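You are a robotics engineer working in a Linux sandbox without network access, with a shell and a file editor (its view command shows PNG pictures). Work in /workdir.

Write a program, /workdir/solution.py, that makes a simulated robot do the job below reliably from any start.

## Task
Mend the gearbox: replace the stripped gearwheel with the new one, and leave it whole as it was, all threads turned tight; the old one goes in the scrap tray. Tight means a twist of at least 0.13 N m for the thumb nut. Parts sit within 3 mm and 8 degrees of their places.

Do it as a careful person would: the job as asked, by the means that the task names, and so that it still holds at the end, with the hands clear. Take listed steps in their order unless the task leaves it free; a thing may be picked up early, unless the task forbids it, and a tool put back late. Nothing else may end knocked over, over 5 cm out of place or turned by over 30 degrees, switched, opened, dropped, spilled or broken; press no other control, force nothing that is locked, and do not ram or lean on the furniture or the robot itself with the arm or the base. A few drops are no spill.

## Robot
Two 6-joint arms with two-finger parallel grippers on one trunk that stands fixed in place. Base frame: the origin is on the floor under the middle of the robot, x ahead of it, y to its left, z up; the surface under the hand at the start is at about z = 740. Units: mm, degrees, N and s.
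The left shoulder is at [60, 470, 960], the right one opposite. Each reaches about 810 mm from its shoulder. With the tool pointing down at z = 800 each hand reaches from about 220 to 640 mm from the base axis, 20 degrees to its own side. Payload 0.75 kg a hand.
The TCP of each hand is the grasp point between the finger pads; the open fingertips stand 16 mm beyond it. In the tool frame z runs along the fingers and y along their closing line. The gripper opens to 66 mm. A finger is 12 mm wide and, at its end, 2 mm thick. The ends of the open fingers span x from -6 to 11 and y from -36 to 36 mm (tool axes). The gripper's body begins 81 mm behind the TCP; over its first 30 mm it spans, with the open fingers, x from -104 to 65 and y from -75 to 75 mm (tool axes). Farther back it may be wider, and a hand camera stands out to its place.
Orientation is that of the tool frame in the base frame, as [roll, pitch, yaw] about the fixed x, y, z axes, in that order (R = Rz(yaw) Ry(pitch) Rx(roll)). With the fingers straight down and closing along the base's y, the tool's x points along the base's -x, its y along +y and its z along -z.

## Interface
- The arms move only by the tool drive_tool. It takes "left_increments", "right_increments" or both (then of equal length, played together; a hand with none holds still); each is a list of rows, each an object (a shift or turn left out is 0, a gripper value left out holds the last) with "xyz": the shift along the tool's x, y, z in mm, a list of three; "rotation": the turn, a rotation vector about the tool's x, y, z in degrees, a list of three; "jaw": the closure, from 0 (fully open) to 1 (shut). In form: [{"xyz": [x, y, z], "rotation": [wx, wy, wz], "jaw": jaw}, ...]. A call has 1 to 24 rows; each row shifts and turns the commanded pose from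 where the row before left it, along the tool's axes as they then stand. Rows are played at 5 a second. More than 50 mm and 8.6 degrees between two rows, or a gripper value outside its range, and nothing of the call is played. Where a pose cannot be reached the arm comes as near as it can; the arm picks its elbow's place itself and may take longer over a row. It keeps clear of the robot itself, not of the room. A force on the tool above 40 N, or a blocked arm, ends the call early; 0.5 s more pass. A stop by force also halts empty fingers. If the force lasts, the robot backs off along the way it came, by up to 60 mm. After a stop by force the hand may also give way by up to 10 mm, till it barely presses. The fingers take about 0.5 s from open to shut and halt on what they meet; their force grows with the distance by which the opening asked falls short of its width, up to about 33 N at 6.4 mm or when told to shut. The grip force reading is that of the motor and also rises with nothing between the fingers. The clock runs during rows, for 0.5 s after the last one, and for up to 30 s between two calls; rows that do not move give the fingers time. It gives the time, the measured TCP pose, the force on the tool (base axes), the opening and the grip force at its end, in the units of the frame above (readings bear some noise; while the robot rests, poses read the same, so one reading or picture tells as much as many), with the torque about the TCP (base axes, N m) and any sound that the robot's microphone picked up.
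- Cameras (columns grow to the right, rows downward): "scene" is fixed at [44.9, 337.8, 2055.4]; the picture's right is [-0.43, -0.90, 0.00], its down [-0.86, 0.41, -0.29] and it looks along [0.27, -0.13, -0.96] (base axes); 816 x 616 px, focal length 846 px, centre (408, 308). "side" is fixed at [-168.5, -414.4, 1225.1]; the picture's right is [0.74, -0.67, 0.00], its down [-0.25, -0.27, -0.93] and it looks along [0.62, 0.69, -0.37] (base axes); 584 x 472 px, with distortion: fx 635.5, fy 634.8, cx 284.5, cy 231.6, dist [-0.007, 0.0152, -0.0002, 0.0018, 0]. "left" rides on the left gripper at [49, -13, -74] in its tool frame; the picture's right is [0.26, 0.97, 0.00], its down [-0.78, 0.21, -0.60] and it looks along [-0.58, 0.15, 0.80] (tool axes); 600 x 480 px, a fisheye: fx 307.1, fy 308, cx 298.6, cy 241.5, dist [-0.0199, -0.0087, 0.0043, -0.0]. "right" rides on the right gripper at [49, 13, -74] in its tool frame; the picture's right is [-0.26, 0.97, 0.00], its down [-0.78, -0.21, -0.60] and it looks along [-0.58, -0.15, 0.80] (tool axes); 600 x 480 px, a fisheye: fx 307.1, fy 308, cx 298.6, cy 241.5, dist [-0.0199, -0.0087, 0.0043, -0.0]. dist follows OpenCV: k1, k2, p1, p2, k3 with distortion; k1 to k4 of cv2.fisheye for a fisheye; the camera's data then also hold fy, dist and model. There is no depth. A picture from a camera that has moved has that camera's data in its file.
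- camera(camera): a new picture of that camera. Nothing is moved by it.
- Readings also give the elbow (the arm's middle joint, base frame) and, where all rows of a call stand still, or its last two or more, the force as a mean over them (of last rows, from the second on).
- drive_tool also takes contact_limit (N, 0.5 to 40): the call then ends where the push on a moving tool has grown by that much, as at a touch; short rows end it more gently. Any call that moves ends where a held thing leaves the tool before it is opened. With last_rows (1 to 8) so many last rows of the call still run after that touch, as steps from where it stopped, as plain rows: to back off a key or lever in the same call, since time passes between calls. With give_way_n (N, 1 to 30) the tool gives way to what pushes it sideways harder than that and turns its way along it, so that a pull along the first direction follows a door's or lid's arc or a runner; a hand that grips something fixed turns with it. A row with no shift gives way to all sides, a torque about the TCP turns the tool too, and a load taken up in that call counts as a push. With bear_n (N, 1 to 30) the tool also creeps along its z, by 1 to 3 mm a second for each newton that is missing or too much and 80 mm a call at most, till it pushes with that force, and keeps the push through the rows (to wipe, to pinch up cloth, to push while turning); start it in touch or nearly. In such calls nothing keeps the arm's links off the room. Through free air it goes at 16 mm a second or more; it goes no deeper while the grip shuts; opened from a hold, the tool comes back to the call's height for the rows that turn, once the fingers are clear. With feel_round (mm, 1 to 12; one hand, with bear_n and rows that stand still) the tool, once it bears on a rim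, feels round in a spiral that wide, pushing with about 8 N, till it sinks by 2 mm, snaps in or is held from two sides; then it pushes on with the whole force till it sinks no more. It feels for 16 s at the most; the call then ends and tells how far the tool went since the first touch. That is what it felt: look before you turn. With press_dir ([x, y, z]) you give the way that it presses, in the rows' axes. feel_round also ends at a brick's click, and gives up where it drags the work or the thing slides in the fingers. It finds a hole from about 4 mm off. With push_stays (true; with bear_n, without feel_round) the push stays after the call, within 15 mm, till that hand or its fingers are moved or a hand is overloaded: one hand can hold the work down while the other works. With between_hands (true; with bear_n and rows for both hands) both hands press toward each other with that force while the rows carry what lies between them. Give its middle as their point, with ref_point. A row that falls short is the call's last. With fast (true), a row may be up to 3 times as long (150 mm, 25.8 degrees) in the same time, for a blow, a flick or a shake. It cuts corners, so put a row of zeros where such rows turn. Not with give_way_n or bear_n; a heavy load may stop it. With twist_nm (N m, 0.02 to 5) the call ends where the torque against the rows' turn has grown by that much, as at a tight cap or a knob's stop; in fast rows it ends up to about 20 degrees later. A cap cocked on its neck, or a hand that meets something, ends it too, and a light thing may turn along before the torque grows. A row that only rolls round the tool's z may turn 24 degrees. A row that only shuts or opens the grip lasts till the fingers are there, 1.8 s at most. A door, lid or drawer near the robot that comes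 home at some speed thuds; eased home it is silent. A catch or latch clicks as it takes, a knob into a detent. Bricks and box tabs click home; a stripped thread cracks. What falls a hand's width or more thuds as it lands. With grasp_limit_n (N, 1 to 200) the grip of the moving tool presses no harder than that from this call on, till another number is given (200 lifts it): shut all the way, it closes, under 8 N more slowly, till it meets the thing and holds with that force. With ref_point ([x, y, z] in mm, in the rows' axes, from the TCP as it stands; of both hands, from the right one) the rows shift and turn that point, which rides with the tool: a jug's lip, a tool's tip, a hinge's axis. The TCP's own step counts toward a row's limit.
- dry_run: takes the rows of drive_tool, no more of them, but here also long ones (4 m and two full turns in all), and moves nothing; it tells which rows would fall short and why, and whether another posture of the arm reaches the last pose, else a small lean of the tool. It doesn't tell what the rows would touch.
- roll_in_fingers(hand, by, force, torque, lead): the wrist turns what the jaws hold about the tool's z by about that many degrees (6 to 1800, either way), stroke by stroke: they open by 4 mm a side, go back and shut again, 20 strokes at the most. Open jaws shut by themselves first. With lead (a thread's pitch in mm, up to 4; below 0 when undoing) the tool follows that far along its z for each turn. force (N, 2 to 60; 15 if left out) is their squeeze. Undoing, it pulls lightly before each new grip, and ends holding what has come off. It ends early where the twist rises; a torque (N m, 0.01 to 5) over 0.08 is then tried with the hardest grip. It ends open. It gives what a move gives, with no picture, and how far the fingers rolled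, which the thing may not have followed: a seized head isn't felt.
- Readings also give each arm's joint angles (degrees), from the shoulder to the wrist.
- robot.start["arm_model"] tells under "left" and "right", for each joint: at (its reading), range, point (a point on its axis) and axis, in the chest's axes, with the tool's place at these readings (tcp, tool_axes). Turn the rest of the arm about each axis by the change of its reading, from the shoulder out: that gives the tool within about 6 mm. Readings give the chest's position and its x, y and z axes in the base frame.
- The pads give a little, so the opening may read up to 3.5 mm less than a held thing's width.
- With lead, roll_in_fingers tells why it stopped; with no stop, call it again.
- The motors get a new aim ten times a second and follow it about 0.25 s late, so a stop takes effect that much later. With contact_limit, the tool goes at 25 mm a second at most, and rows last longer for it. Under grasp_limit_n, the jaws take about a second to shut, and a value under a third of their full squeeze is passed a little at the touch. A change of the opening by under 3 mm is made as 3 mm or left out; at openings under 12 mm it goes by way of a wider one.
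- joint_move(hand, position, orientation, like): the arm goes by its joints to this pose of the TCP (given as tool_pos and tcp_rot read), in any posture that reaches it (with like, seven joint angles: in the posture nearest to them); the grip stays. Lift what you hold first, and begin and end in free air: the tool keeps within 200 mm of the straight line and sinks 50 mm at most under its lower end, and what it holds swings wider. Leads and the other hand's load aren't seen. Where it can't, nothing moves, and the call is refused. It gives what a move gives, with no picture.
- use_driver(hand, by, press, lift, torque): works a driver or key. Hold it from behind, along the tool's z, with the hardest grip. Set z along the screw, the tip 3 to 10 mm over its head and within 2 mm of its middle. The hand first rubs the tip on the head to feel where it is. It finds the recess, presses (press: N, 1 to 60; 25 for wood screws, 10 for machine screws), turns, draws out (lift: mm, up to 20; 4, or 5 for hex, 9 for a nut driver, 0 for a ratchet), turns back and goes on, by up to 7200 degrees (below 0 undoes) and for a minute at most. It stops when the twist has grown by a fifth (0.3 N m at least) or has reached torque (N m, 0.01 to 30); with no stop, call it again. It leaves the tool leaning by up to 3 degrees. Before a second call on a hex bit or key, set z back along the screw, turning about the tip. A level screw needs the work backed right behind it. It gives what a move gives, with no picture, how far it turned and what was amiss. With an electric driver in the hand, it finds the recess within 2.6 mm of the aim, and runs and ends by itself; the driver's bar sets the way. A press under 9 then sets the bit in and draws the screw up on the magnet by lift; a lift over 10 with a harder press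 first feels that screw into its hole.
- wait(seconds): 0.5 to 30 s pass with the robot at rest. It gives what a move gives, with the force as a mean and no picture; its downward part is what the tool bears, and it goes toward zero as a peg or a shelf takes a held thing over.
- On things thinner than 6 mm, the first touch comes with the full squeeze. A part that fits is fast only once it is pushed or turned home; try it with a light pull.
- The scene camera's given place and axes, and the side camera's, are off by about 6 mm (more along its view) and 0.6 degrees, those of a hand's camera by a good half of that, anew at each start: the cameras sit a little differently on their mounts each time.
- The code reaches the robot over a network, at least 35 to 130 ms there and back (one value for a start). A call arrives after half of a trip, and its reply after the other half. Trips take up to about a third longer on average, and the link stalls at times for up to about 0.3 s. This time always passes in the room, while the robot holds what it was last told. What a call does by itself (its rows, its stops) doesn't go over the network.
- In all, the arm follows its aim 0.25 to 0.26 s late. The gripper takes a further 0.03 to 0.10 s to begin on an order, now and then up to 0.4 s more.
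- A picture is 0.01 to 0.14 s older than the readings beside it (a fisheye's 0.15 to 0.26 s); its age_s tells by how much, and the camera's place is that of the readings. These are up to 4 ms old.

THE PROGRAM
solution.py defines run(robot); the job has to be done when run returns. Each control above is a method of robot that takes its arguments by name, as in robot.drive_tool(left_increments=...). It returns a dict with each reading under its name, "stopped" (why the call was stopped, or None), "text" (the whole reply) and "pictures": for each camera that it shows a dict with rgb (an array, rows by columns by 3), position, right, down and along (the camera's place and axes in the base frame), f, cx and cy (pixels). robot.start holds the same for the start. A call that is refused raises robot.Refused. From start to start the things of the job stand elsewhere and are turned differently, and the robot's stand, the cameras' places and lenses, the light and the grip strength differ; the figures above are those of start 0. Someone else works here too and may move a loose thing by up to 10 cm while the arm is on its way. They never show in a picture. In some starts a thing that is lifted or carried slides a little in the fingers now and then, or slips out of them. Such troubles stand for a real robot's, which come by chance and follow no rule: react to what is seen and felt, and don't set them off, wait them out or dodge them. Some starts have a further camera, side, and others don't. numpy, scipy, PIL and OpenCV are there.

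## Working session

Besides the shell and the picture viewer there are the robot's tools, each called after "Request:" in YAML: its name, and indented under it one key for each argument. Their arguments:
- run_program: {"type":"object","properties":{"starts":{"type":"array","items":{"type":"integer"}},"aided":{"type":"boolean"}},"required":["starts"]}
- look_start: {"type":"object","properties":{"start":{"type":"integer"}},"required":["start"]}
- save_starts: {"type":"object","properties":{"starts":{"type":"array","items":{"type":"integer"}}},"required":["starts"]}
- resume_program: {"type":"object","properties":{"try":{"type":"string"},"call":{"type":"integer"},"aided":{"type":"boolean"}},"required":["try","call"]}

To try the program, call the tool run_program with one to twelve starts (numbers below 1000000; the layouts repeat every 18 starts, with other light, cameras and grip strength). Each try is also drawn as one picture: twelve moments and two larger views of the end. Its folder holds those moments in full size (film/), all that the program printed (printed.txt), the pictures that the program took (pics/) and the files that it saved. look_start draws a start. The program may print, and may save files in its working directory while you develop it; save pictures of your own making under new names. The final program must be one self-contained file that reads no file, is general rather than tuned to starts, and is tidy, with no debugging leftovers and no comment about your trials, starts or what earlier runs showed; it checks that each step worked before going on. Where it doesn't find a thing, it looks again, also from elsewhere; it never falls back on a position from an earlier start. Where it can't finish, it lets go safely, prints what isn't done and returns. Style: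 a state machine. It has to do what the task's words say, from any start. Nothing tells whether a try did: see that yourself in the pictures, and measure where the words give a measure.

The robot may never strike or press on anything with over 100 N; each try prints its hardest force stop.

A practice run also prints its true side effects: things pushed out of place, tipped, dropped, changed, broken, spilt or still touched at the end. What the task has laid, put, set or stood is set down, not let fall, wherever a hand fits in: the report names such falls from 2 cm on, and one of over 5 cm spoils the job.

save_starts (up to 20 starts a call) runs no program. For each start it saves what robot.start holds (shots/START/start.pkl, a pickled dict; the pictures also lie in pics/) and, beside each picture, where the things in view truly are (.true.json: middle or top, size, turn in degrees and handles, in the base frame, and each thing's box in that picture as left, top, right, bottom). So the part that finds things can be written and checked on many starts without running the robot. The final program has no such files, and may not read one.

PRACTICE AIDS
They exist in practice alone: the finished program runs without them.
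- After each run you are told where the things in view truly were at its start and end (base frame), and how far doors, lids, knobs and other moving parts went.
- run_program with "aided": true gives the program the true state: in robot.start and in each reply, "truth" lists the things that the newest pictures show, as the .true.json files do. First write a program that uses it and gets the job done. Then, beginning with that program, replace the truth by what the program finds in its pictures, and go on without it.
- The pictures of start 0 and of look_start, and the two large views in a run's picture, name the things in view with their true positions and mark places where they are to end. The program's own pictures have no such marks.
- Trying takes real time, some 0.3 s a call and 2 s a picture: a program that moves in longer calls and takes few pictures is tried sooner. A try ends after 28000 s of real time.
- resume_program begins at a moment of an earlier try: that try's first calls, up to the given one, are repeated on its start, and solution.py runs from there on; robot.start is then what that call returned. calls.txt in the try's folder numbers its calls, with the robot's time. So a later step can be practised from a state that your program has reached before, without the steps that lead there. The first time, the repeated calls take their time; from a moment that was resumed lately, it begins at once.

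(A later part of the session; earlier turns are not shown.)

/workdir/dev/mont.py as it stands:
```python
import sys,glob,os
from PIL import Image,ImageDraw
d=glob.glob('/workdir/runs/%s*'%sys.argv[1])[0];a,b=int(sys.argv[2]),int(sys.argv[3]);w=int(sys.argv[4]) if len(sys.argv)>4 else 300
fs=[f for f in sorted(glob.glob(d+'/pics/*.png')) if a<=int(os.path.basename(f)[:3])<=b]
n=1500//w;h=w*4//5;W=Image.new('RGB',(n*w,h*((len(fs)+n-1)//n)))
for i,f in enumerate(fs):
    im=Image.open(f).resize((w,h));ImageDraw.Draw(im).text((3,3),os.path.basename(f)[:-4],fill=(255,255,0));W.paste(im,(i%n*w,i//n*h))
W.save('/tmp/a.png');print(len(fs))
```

View /workdir/runs/048_start95/film.png

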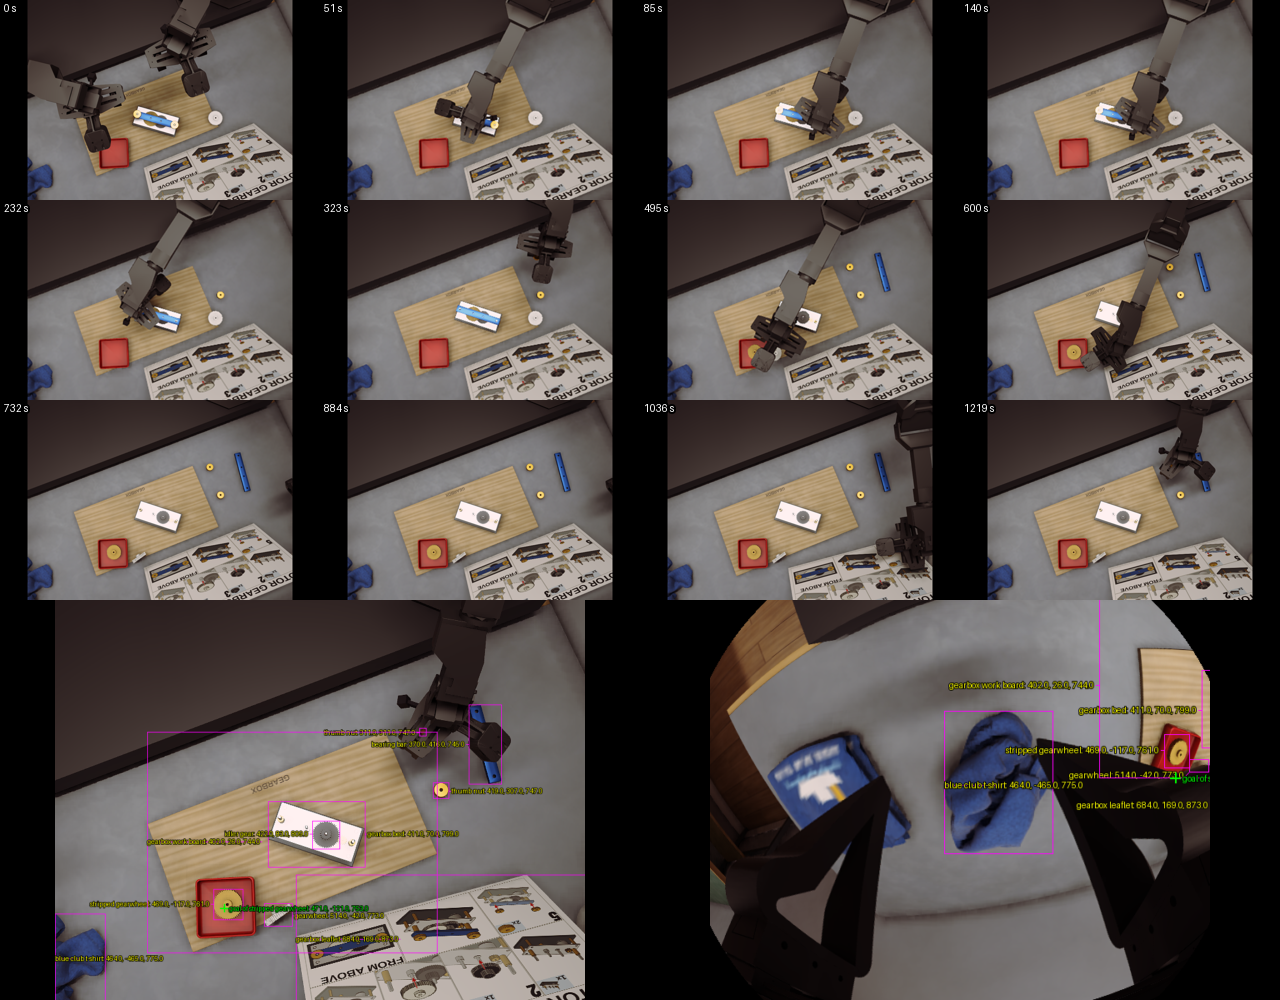

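```bash
cd /workdir/dev; ls ../runs/048_start95/pics | grep -v json | sed -n '110,175p' | tr '\n' ' '; ls ../runs/048_start95/shots | tail -100 | head -50 | tr '\n' ' '; python mont.py 048_start95 375 420 370; grep -n -B1 -A22 "def spot_fallen" p7_job.py; cat t30.py
```

```text
456_left.png 459_left.png 461_left.png 463_left.png 465_left.png 467_left.png 469_left.png 472_left.png 474_left.png 476_left.png 478_left.png 480_left.png 481_scene.png 487_left.png 489_left.png 491_left.png 494_left.png 496_left.png 499_left.png 501_left.png 503_left.png 505_left.png 507_left.png 509_left.png 512_left.png 514_left.png 517_left.png 522_left.png 526_left.png 530_left.png 531_scene.png 539_left.png 541_left.png 543_left.png 545_left.png 547_left.png 549_left.png 551_left.png 554_left.png 556_left.png 558_left.png 560_left.png 562_left.png 564_left.png 566_left.png 568_left.png 570_left.png 572_left.png 575_left.png 577_left.png 579_left.png 584_left.png 585_left.png 587_left.png 590_left.png 592_left.png 600_left.png 601_left.png 603_left.png 606_left.png 058_held.pkl 059_findbox.pkl 060_fallen.pkl 061_fallen.pkl 062_closer.pkl 063_closer.pkl 064_fallen.pkl 065_fallen.pkl 066_closer.pkl 067_closer.pkl 068_spot.pkl 069_closer.pkl 070_closer.pkl 071_spot.pkl 072_spot.pkl 073_spot.pkl 074_spot.pkl 075_spot.pkl 076_spot.pkl 077_spot.pkl 078_fallen.pkl 079_fallen.pkl 080_fallen.pkl 081_fallen.pkl 082_fallen.pkl 083_fallen.pkl 084_fallen.pkl 085_fallen.pkl 086_fallen.pkl 087_fallen.pkl 088_fallen.pkl 089_fallen.pkl 090_fallen.pkl 091_fallen.pkl 092_fallen.pkl 093_fallen.pkl 094_fallen.pkl 095_fallen.pkl 096_fallen.pkl 097_fallen.pkl 098_fallen.pkl 099_fallen.pkl 100_fallen.pkl 101_fallen.pkl 102_fallen.pkl 103_fallen.pkl 104_fallen.pkl 105_fallen.pkl 106_fallen.pkl 107_fallen.pkl 16
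349-
350:    def spot_fallen(self, picture, part, centre, radius):
351-        places, floors = [], self.floor_at(centre) + np.array((0, PLATE_TOP, BAR_SEAT))
352-        for pose in fallen_places(picture, part.look, centre, radius, floors):
353-            u = picture.project(pose[:3, 3])
354-            if self.may_lie(picture, part, pose) and all(norm(u - picture.project(other[:3, 3])) > 15 for other in places):
355-                places.append(pose)
356-        fits = [(pose, merit) for place in places[:4] for pose, merit in any_way_up(picture, part.solids, part.boss, place)
357-                if norm((pose[:3, 3] - centre)[:2]) < radius + 20 and self.may_lie(picture, part, pose)
358-                and stands_out(picture, part.look, part.shape[0], pose) > 0.7]
359-        note("   fallen", part.name, [(round(s, 2), M[:3, 3].round(), round(tilt_of(M))) for M, s in sorted(fits, key=lambda f: -f[1])[:3]])
360-        seen, merit = best_fit(fits + [(part.pose, 0.0)])
361-        snap("fallen", picture, None, G=frame(p=centre), M=seen, S=part.solids, name=part.name, T=TRUTH(), radius=radius, box=self.box, board=self.board)
362-        return seen if merit > GOOD_FIT + (0.25 if 45 < tilt_of(seen) < 135 else 0.1) else None
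363-
364-    def notice_neighbours(self, picture, part):
365-        for other in self.loose():
366-            if other is not part and other is not self.old_gear and norm(gap(part.pose, other.pose)[:2]) < 250:
367-                seen = self.spot(picture, other, other.pose[:3, 3], 120)
368-                other.pose = other.pose if seen is None else seen
369-
370-    def find_part(self, arm, part):
371-        """Finds a loose part near its last place or, failing that, anywhere within reach and any way up."""
372-        self.make_way(arm)
from view import *
from dev import TN
def cases(pat='040_*',radius=None):
    out=[]
    for f in sorted(glob.glob('/workdir/runs/%s/shots/*_fallen.pkl'%pat)):
        if radius and pickle.load(open(f,'rb'))['radius']!=radius: continue
        p,d=shot(f);T=[t for t in d['T'] if t['name']==TN[d['name']]]
        if not T: continue
        t=min(T,key=lambda t:norm(np.array(t['centre'])[:2]-d['G'][:2,3])+200*(t['centre'][2]==843))
        out.append((f,p,d,t))
    return out
if __name__=='__main__':
    C=cases();print(len(C));ims=[]
    for f,p,d,t in C[:200:6][:20]:
        M=d['M'];print(f.split('/')[-3][4:],f.split('/')[-1][:3],d['name'][:8],d['radius'],t['centre'],t['tilt'],apply(M,(0,0,7)).round(),round(tilt_of(M)))
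        h=80;u=np.clip(p.project(apply(M,(0,0,7))),(h,h),(600-h,480-h)).astype(int);box=(u[0]-h,u[1]-h,u[0]+h,u[1]+h)
        ims.append(zoom(p,[(d['S'],M)],box,300,'%d/%d'%(tilt_of(M),t['tilt'])))
    sheet(ims,5)
```

View /tmp/a.png

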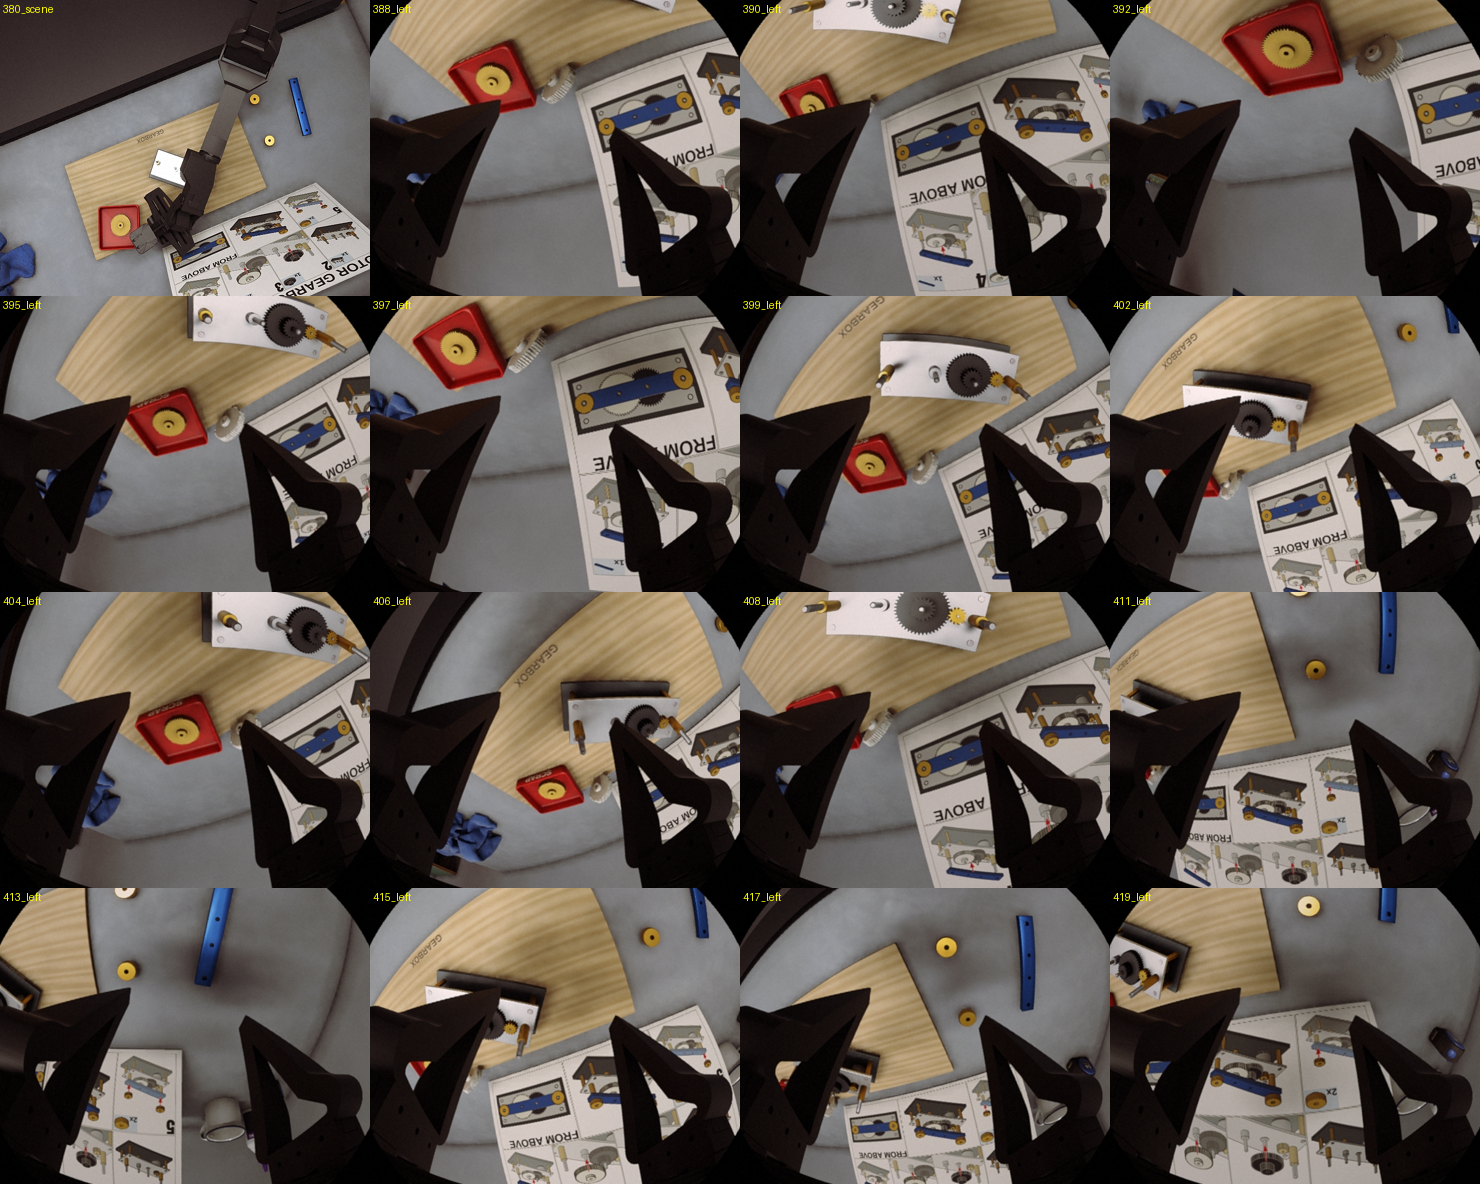

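```bash
cd /workdir/dev; ls; wc -l p*.py
```

```text
P.pkl
__pycache__
build.py
cal.py
cal2.py
cand_046.py
ck_bar.pkl
ck_gear.pkl
ck_gearon.pkl
ck_n0.pkl
ck_n1.pkl
ck_new.pkl
ck_nuton.pkl
ck_pin.pkl
ck_u6.pkl
ck_u9.pkl
dev.py
devlog.py
ed.py
fing.pkl
good_033.py
k0.py
mont.py
old
p1_geom.py
p2_vision.py
p3_arm.py
p4_parts.py
p5_find.py
p6_hand.py
p7_job.py
p8_states.py
pick.py
stub.py
summ.py
t1.py
t10.py
t11.py
t12.py
t13.py
t14.py
t15.py
t16.py
t17.py
t18.py
t19.py
t2.py
t20.py
t21.py
t22.py
t23.py
t24.py
t25.py
t26.py
t27.py
t28.py
t29.py
t3.py
t30.py
t31.py
t32.py
t33.py
t34.py
t35.py
t36.py
t37.py
t4.py
t5.py
t6.py
t7.py
t8.py
t9.py
v0.py
v1.py
view.py
x0.py
  100 p1_geom.py
  333 p2_vision.py
  284 p3_arm.py
   57 p4_parts.py
  153 p5_find.py
   67 p6_hand.py
  656 p7_job.py
  368 p8_states.py
   10 pick.py
 2028 total
```

```bash
cd /workdir/dev; cat p8_states.py
```

```text
from p7_job import *
# ------------------------------------------------------------------ the job

STROKE = 330.0
STROKE_RISE = THREAD_PITCH * STROKE / 360
SEATED, TIGHT_ENOUGH, TIGHT = 0.07, 0.17, 0.21  # N m
TRIES = 8


class State(Enum):
    GET_READY = "getting ready"
    SURVEY = "finding the gearbox, the new gearwheel and the scrap tray"
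    DRAW_NEAR = "drawing the gearbox within reach"
    REMOVE_NUTS = "taking the thumb nuts off"
    REMOVE_BAR = "taking the bearing bar off"
    SCRAP_GEAR = "putting the stripped gearwheel in the scrap tray"
    FIT_GEAR = "fitting the new gearwheel"
    FIT_BAR = "fitting the bearing bar"
    FIT_NUTS = "screwing the thumb nuts tight"
    INSPECT = "checking the mended gearbox"
    PUT_BACK = "putting the gearbox back"
    RECOVER = "getting clear"
    GIVE_UP = "giving up"
    DONE = "done"


class Job(Cell):
    """The state machine. Each state returns the next one; after a Trouble it is entered again, by way of RECOVER."""

    def __init__(self, robot):
        super().__init__(robot)
        self.state = self.step = State.GET_READY
        self.troubles = Counter()
        self.home = None
        self.twists = {}

    def run(self):
        while self.state is not State.DONE:
            if self.state not in (State.RECOVER, State.GIVE_UP):
                self.step = self.state
            self.checkpoint()  # dev
            try:
                self.state = getattr(self, self.state.name.lower())()
            except (Trouble, self.robot.Refused, np.linalg.LinAlgError) as trouble:
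                print(f"While {self.state.value}: {trouble}.")
                note("TROUBLE", trouble)
                self.troubles[self.step] += 1
                self.step = getattr(trouble, "go_back", None) or self.step
                self.state = State.RECOVER if max(self.troubles.values()) < TRIES else State.GIVE_UP

    # ---- states

    def get_ready(self):
        for arm in (self.left, self.right):
            arm.sync()
            self.rest(arm)
            arm.calibrate()
        return State.SURVEY

    def survey(self):
        arm = self.left
        for picture in self.overviews():
            self.board = self.best(self.board, picture, BOARD_LOOK, (420, 0), 400, 0.55)
            if self.board is not None:
                centre = self.board[:3, 3]
                self.box = self.best(self.box, picture, GEARBOX_LOOK, centre, 220, 0.8)
                self.tray = self.best(self.tray, picture, TRAY_LOOK, centre, 380, 0.7)
                self.new_gear.pose = self.best(self.new_gear.pose, picture, NEW_GEAR_LOOK, centre, 380, 0.85)
            if all(pose is not None for pose in (self.box, self.tray, self.new_gear.pose)):
                break
        else:
            raise Trouble("not everything is in sight")
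        rough = self.box
        picture = self.find_gearbox(arm)
        error = shift(*gap(rough, self.box)[:2])
        if norm(error[:3, 3]) < 40:
            self.board, self.tray, self.new_gear.pose = error @ self.board, error @ self.tray, error @ self.new_gear.pose
        ring = [(PIN_X + 20 * np.cos(a), y * np.sin(a), 70) for a in np.radians(range(50, 131, 10)) for y in (20, -20)]
        rings = np.array([apply(self.box @ frame(rot_z(end)), ring) for end in (0, 180)])
        ochre = np.nansum(log_colours(picture, picture.project(rings)) @ YELLOW, axis=1)
        note("ochre", ochre)
        self.box = self.home = self.box @ frame(rot_z(180 * np.argmax(ochre)))
        self.survey_table(arm)
        if self.choose_parking(self.bar) < 2:
            raise Trouble("there is no room on the table")
        return State.DRAW_NEAR

    def draw_near(self):
        gear = self.new_gear
        target = self.working_place()
        note("work place", gap(self.box, target)[[0, 1, 5]])
        here, self.box = self.box, target
        cost, _, lean = self.choose_grasp(self.left, gear, gear.pose)
        self.box = here
        in_the_way = self.swept_clearance(target, gear.pose[None, :3, 3]) < gear.radius + 12
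        if self.left.load or lean or cost > 20 or in_the_way:
            self.park(self.left, gear)
        if norm(gap(self.box, target)) > 8:
            self.slide_gearbox(target)
            if self.overreach(self.box) > 12:
                raise Trouble("the gearbox is still out of reach")
        return State.REMOVE_NUTS

    def remove_nuts(self):
        for part in self.nuts:
            if part.mounted:
                self.unscrew(part)
            if not part.put_away:
                self.park(self.left, part)
                part.put_away = True
        return State.REMOVE_BAR

    def remove_bar(self):
        self.park(self.left, self.bar)
        return State.SCRAP_GEAR

    def scrap_gear(self):
        gear, box = self.old_gear, self.box
        arm = next((arm for arm in (self.left, self.right) if arm.load), None) or self.scrap_arm()
        try:
            self.pick_up(arm, gear)
            self.find_tray(arm)
            centre = apply(self.tray, (0, 0, TRAY_FLOOR))
            nearer = np.clip(arm.reach(centre) - 600, 0, 10) * unit((arm.shoulder - centre) * (1, 1, 0))
            self.set_down(arm, gear, centre + nearer, IN_TRAY)
            seen = self.spot(self.find_tray(arm), gear, centre, 60)
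        finally:
            if arm is self.right:
                self.box = box  # the two arms disagree by more than the gearbox has moved
        note("   in tray", seen is not None and apply(inv(self.tray), seen[:3, 3]))
        if seen is None or np.abs(apply(inv(self.tray), seen[:3, 3])[:2]).max() > 30:
            raise Trouble("the stripped gearwheel does not lie in the tray")
        return State.FIT_GEAR

    def fit_gear(self):
        self.fit(self.new_gear)
        return State.FIT_BAR

    def fit_bar(self):
        self.fit(self.bar)
        return State.FIT_NUTS

    def fit_nuts(self):
        for part in reversed(self.nuts):
            if part not in self.twists:
                self.fit(part)
                self.screw_down(part)
                self.twists[part] = self.tighten(part)
        return State.INSPECT

    def inspect(self):
        arm = self.left
        self.find_gearbox(arm)
        for part in self.nuts:
            self.travel(arm, view_pose(arm, self.place_of(part)[:3, 3], 60), opening=FULL_OPENING)
            height, score = self.height_on_gearbox(self.fix(arm), part, 1.5)
            if height > 3 or score < GOOD_FIT - 0.15:
                del self.twists[part]
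                raise Trouble(f"the {part.name} is not down on the bar", State.FIT_NUTS)
        return State.PUT_BACK

    def put_back(self):
        for _ in range(3):
            off = gap(self.box, self.home)
            note("   off home", off)
            if norm(off[:2]) < 18 and abs(off[5]) < 10:
                break
            self.slide_gearbox(self.home)
        else:
            raise Trouble("the gearbox does not go back to its place")
        for arm in (self.left, self.right):
            self.rest(arm)
        twists = " and ".join(f"{self.twists[part]:.2f}" for part in self.nuts)
        print(f"The gearbox is mended, its nuts tightened to {twists} N m; the stripped gearwheel is in the scrap tray.")
        return State.DONE

    def recover(self):
        """Raises the hands, each either open or holding a part, and learns what has become of a lost part."""
        for arm in (self.left, self.right):
            part, start = arm.load, arm.pose
            if part and arm.opening < part.width - 5:
                self.lose(arm)
            if not arm.load:
                arm.relax()
                arm.open(arm.opening + 16)
            if start[2, 3] < TRAVEL_HEIGHT - 12:
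                arm.move(raised(start, min(30, TRAVEL_HEIGHT - start[2, 3])), step=5, learn=False)
            if part and not arm.load and norm(gap(part.pose, self.seat_of(part))[:2]) < 30:
                self.look_on_pins(self.find_gearbox(arm, part), part)
        return self.step

    def give_up(self):
        for arm in (self.left, self.right):
            with suppress(Trouble, self.robot.Refused):
                if arm.load and arm.opening > arm.load.width - 5:
                    self.choose_parking(arm.load)
                    point = arm.load.parking if arm is self.left else apply(self.tray, (0, 0, TRAY_FLOOR))
                    self.set_down(arm, arm.load, point, ON_TABLE if arm is self.left else IN_TRAY)
            with suppress(Trouble, self.robot.Refused):
                if not arm.load:
                    arm.open(arm.opening + 16)
                self.rest(arm)
        steps = list(State)
        print("Not done:", "; ".join(step.value for step in steps[steps.index(self.step):steps.index(State.RECOVER)]) + ".")
        return State.DONE

    # ---- the survey

    def overviews(self):
        for arm in (self.left, self.right):
            self.rest(arm)
        yield from self.scene_pictures()
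        for arm in (self.left, self.right):
            self.make_way(arm)
            centre = (400, 0) if self.board is None else self.board[:2, 3]
            yield from self.pictures_around(arm, (centre[0], centre[1] + 0.2 * arm.shoulder[1], BOARD_TOP), 260)

    @staticmethod
    def best(known, picture, look, centre, radius, least):
        if known is not None:
            return known
        found = find_shapes(picture, look, np.asarray(centre, float), radius, BOARD_TOP, least)
        note("   survey", look.half, [(round(s, 2), M[:2, 3]) for s, M in found[:2]])
        return found[0][1] if found else None

    def find_tray(self, arm):
        for picture in self.pictures_around(arm, self.tray[:3, 3], 190):
            snap("tray", picture, arm)
            found = self.best(None, picture, TRAY_LOOK, self.tray[:3, 3], 200, 0.6)
            if found is not None:
                self.tray = found
                return picture
        raise Trouble("the scrap tray cannot be found")

    # ---- the place to work at

    def scrap_arm(self):
        """The left arm does all the work, except that the right one serves a tray which is beyond its reach."""
        left, right = (arm.reach(self.tray[:3, 3]) for arm in (self.left, self.right))
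        return self.left if left < max(right, LEANING_REACH + 25) else self.right

    def overreach(self, box):
        """By how much a gearbox at this pose lies too far from the arms that are to work on it."""
        studs = max(self.left.reach(apply(box, (x, 0, 0))) for x in (-STUD_X, STUD_X))
        pin = self.scrap_arm().reach(apply(box, (PIN_X, 0, 0)))
        return max(0.0, studs - EASY_REACH) + 0.5 * max(0.0, pin - LEANING_REACH)

    def swept_clearance(self, target, points):
        foot, way = gearbox_solids(False, False, {})[:1], gap(self.box, target)
        return clearance(points * (1, 1, 0), [(foot, moved(self.box, way * t)) for t in (0.25, 0.5, 0.75, 1)])

    def working_place(self):
        """The nearest pose on the board at which the gearbox is within easy reach."""
        if self.overreach(self.box) < 6:
            return self.box
        corners = [(x, y, 0) for x in (-78, 78) for y in (-36, 36)]
        tray = apply(self.tray, TRAY_SOLIDS[0].rim[::4, :3])
        places = []
        for x, y, yaw in itertools.product(range(-160, 161, 10), range(-160, 161, 10), range(-30, 31, 10)):
            pose = moved(self.box, np.array((x, y, 0, 0, 0, yaw), float))
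            if (np.abs(apply(inv(self.board) @ pose, corners)[:, :2]) < np.array(BOARD_LOOK.half) - 6).all():
                places.append((np.hypot(x, y) + abs(yaw) + 8 * self.overreach(pose), pose))
        places.sort(key=lambda place: place[0])
        return next((pose for _, pose in places if self.swept_clearance(pose, tray) > 10), self.box)

    # ---- fitting parts

    def fit(self, part):
        """Mounts a part. If it is not held square, it is first put down and taken again."""
        arm = self.left
        if arm.load is part:
            self.find_gearbox(arm)
        for _ in range(4):
            if part.in_place:
                return
            self.pick_up(arm, part)
            if self.check_hold(arm) and not part.fallen:
                return self.mount(arm, part)
            self.park(arm, part)
        raise Trouble(f"the {part.name} cannot be taken square")

    def lose(self, arm):
        part = arm.load
        last = arm.pose @ part.in_hand
        part.pose, part.fallen = levelled(last, self.floor_at(last[:3, 3])), True
        arm.load = part.in_hand = None
        note("   LOST", part.name, last[:3, 3])

    def grip_nut(self, part, twist, squeeze):
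        """Grips a nut on its stud, on the wrist's axis and with the wrist turned by `twist` from its middle."""
        arm = self.left

        def grasp():
            top = apply(self.place_of(part), (0, 0, part.pinch_height + PINCH[2]))
            return frame(pointing_down(arm.bearing(top) + twist), top)

        turn_back = wrap(yaw_of(arm.pose) - arm.bearing(arm.pose[:3, 3])) - twist
        if norm(gap(arm.pose, grasp())[:3]) > 8:
            self.find_gearbox(arm)
            self.travel(arm, raised(grasp(), 25), opening=42)
            self.fix(arm)
            arm.move(grasp(), step=8)
        else:
            arm.relax()
            arm.open(42)
            arm.spin(turn_back)
        height, score = self.height_on_gearbox(self.fix(arm), part, 1.5)
        if score < GOOD_FIT - 0.1:
            raise Trouble(f"the {part.name} is not on its stud")
        part.rise = max(0.0, height)
        arm.settle(grasp(), loose=1.3, tries=4)
        arm.shut(squeeze)
        if abs(arm.opening - part.width) > 3:
            raise Trouble(f"the fingers have missed the {part.name}")

    def unscrew(self, part):
        """Turns a nut till both the count of its turns and its seen height say that it is free, and lifts it."""
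        arm = self.left
        for _ in range(12):
            self.grip_nut(part, -STROKE / 2, HARDEST_GRIP if part.rise < 0.5 else part.squeeze)
            arm.spin(-STROKE)
            part.turns_left += STROKE / 360
            free = min(part.rise + STROKE_RISE, part.turns_left * THREAD_PITCH) > THREAD_LENGTH + 0.25
            part.rise = min(THREAD_LENGTH, part.rise + STROKE_RISE)
            note("   undone", part.rise, arm.torque)
            if free:
                return self.lift(arm, part)
        raise Trouble(f"the {part.name} does not come off")

    def turn_until(self, twist, step, farthest):
        """Turns the gripped nut on in steps till it resists with this twist. Gives the greatest twist felt."""
        felt = [0.0]
        while len(felt) * step <= farthest and felt[-1] < twist:
            self.left.spin(step)
            felt.append(self.left.felt_twist())
        note("   felt", step, np.array(felt[1:]), np.array(self.left.roll_samples[1 - len(felt):]).T)
        return max(felt)

    def screw_down(self, part):
        """Runs a nut down in whole strokes while it cannot yet be seated, then feels its way to the seat."""
        for _ in range(12):
            free_run = part.turns_left > STROKE / 360 + 0.3
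            self.grip_nut(part, STROKE / 2, part.squeeze if free_run else HARDEST_GRIP)
            part.turns_left -= STROKE / 360
            if free_run:
                self.left.spin(STROKE, sink=1)
            elif self.turn_until(SEATED, 12, STROKE) >= SEATED:
                return
            part.rise = max(0.0, part.rise - STROKE_RISE)
        raise Trouble(f"the {part.name} does not come down on the bar")

    def tighten(self, part):
        """Tightens a seated nut and gives its twist. The fingers close across the bar, so that it stays between them."""
        arm, greatest = self.left, 0.0
        for stroke in range(5):
            across = heading(self.box[:3, 0]) + 20 - arm.bearing(self.place_of(part)[:3, 3])
            self.grip_nut(part, wrap(across, 180), HARDEST_GRIP)
            if part.rise > 3:
                raise Trouble(f"the {part.name} binds above the bar")
            greatest = max(greatest, self.turn_until(TIGHT, 3, 48))
            if greatest >= (TIGHT if stroke < 2 else TIGHT_ENOUGH):
                self.let_go(arm, part, 16)
                return greatest
        raise Trouble(f"the {part.name} does not get tight")


def run(robot):
    Job(robot).run()
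```

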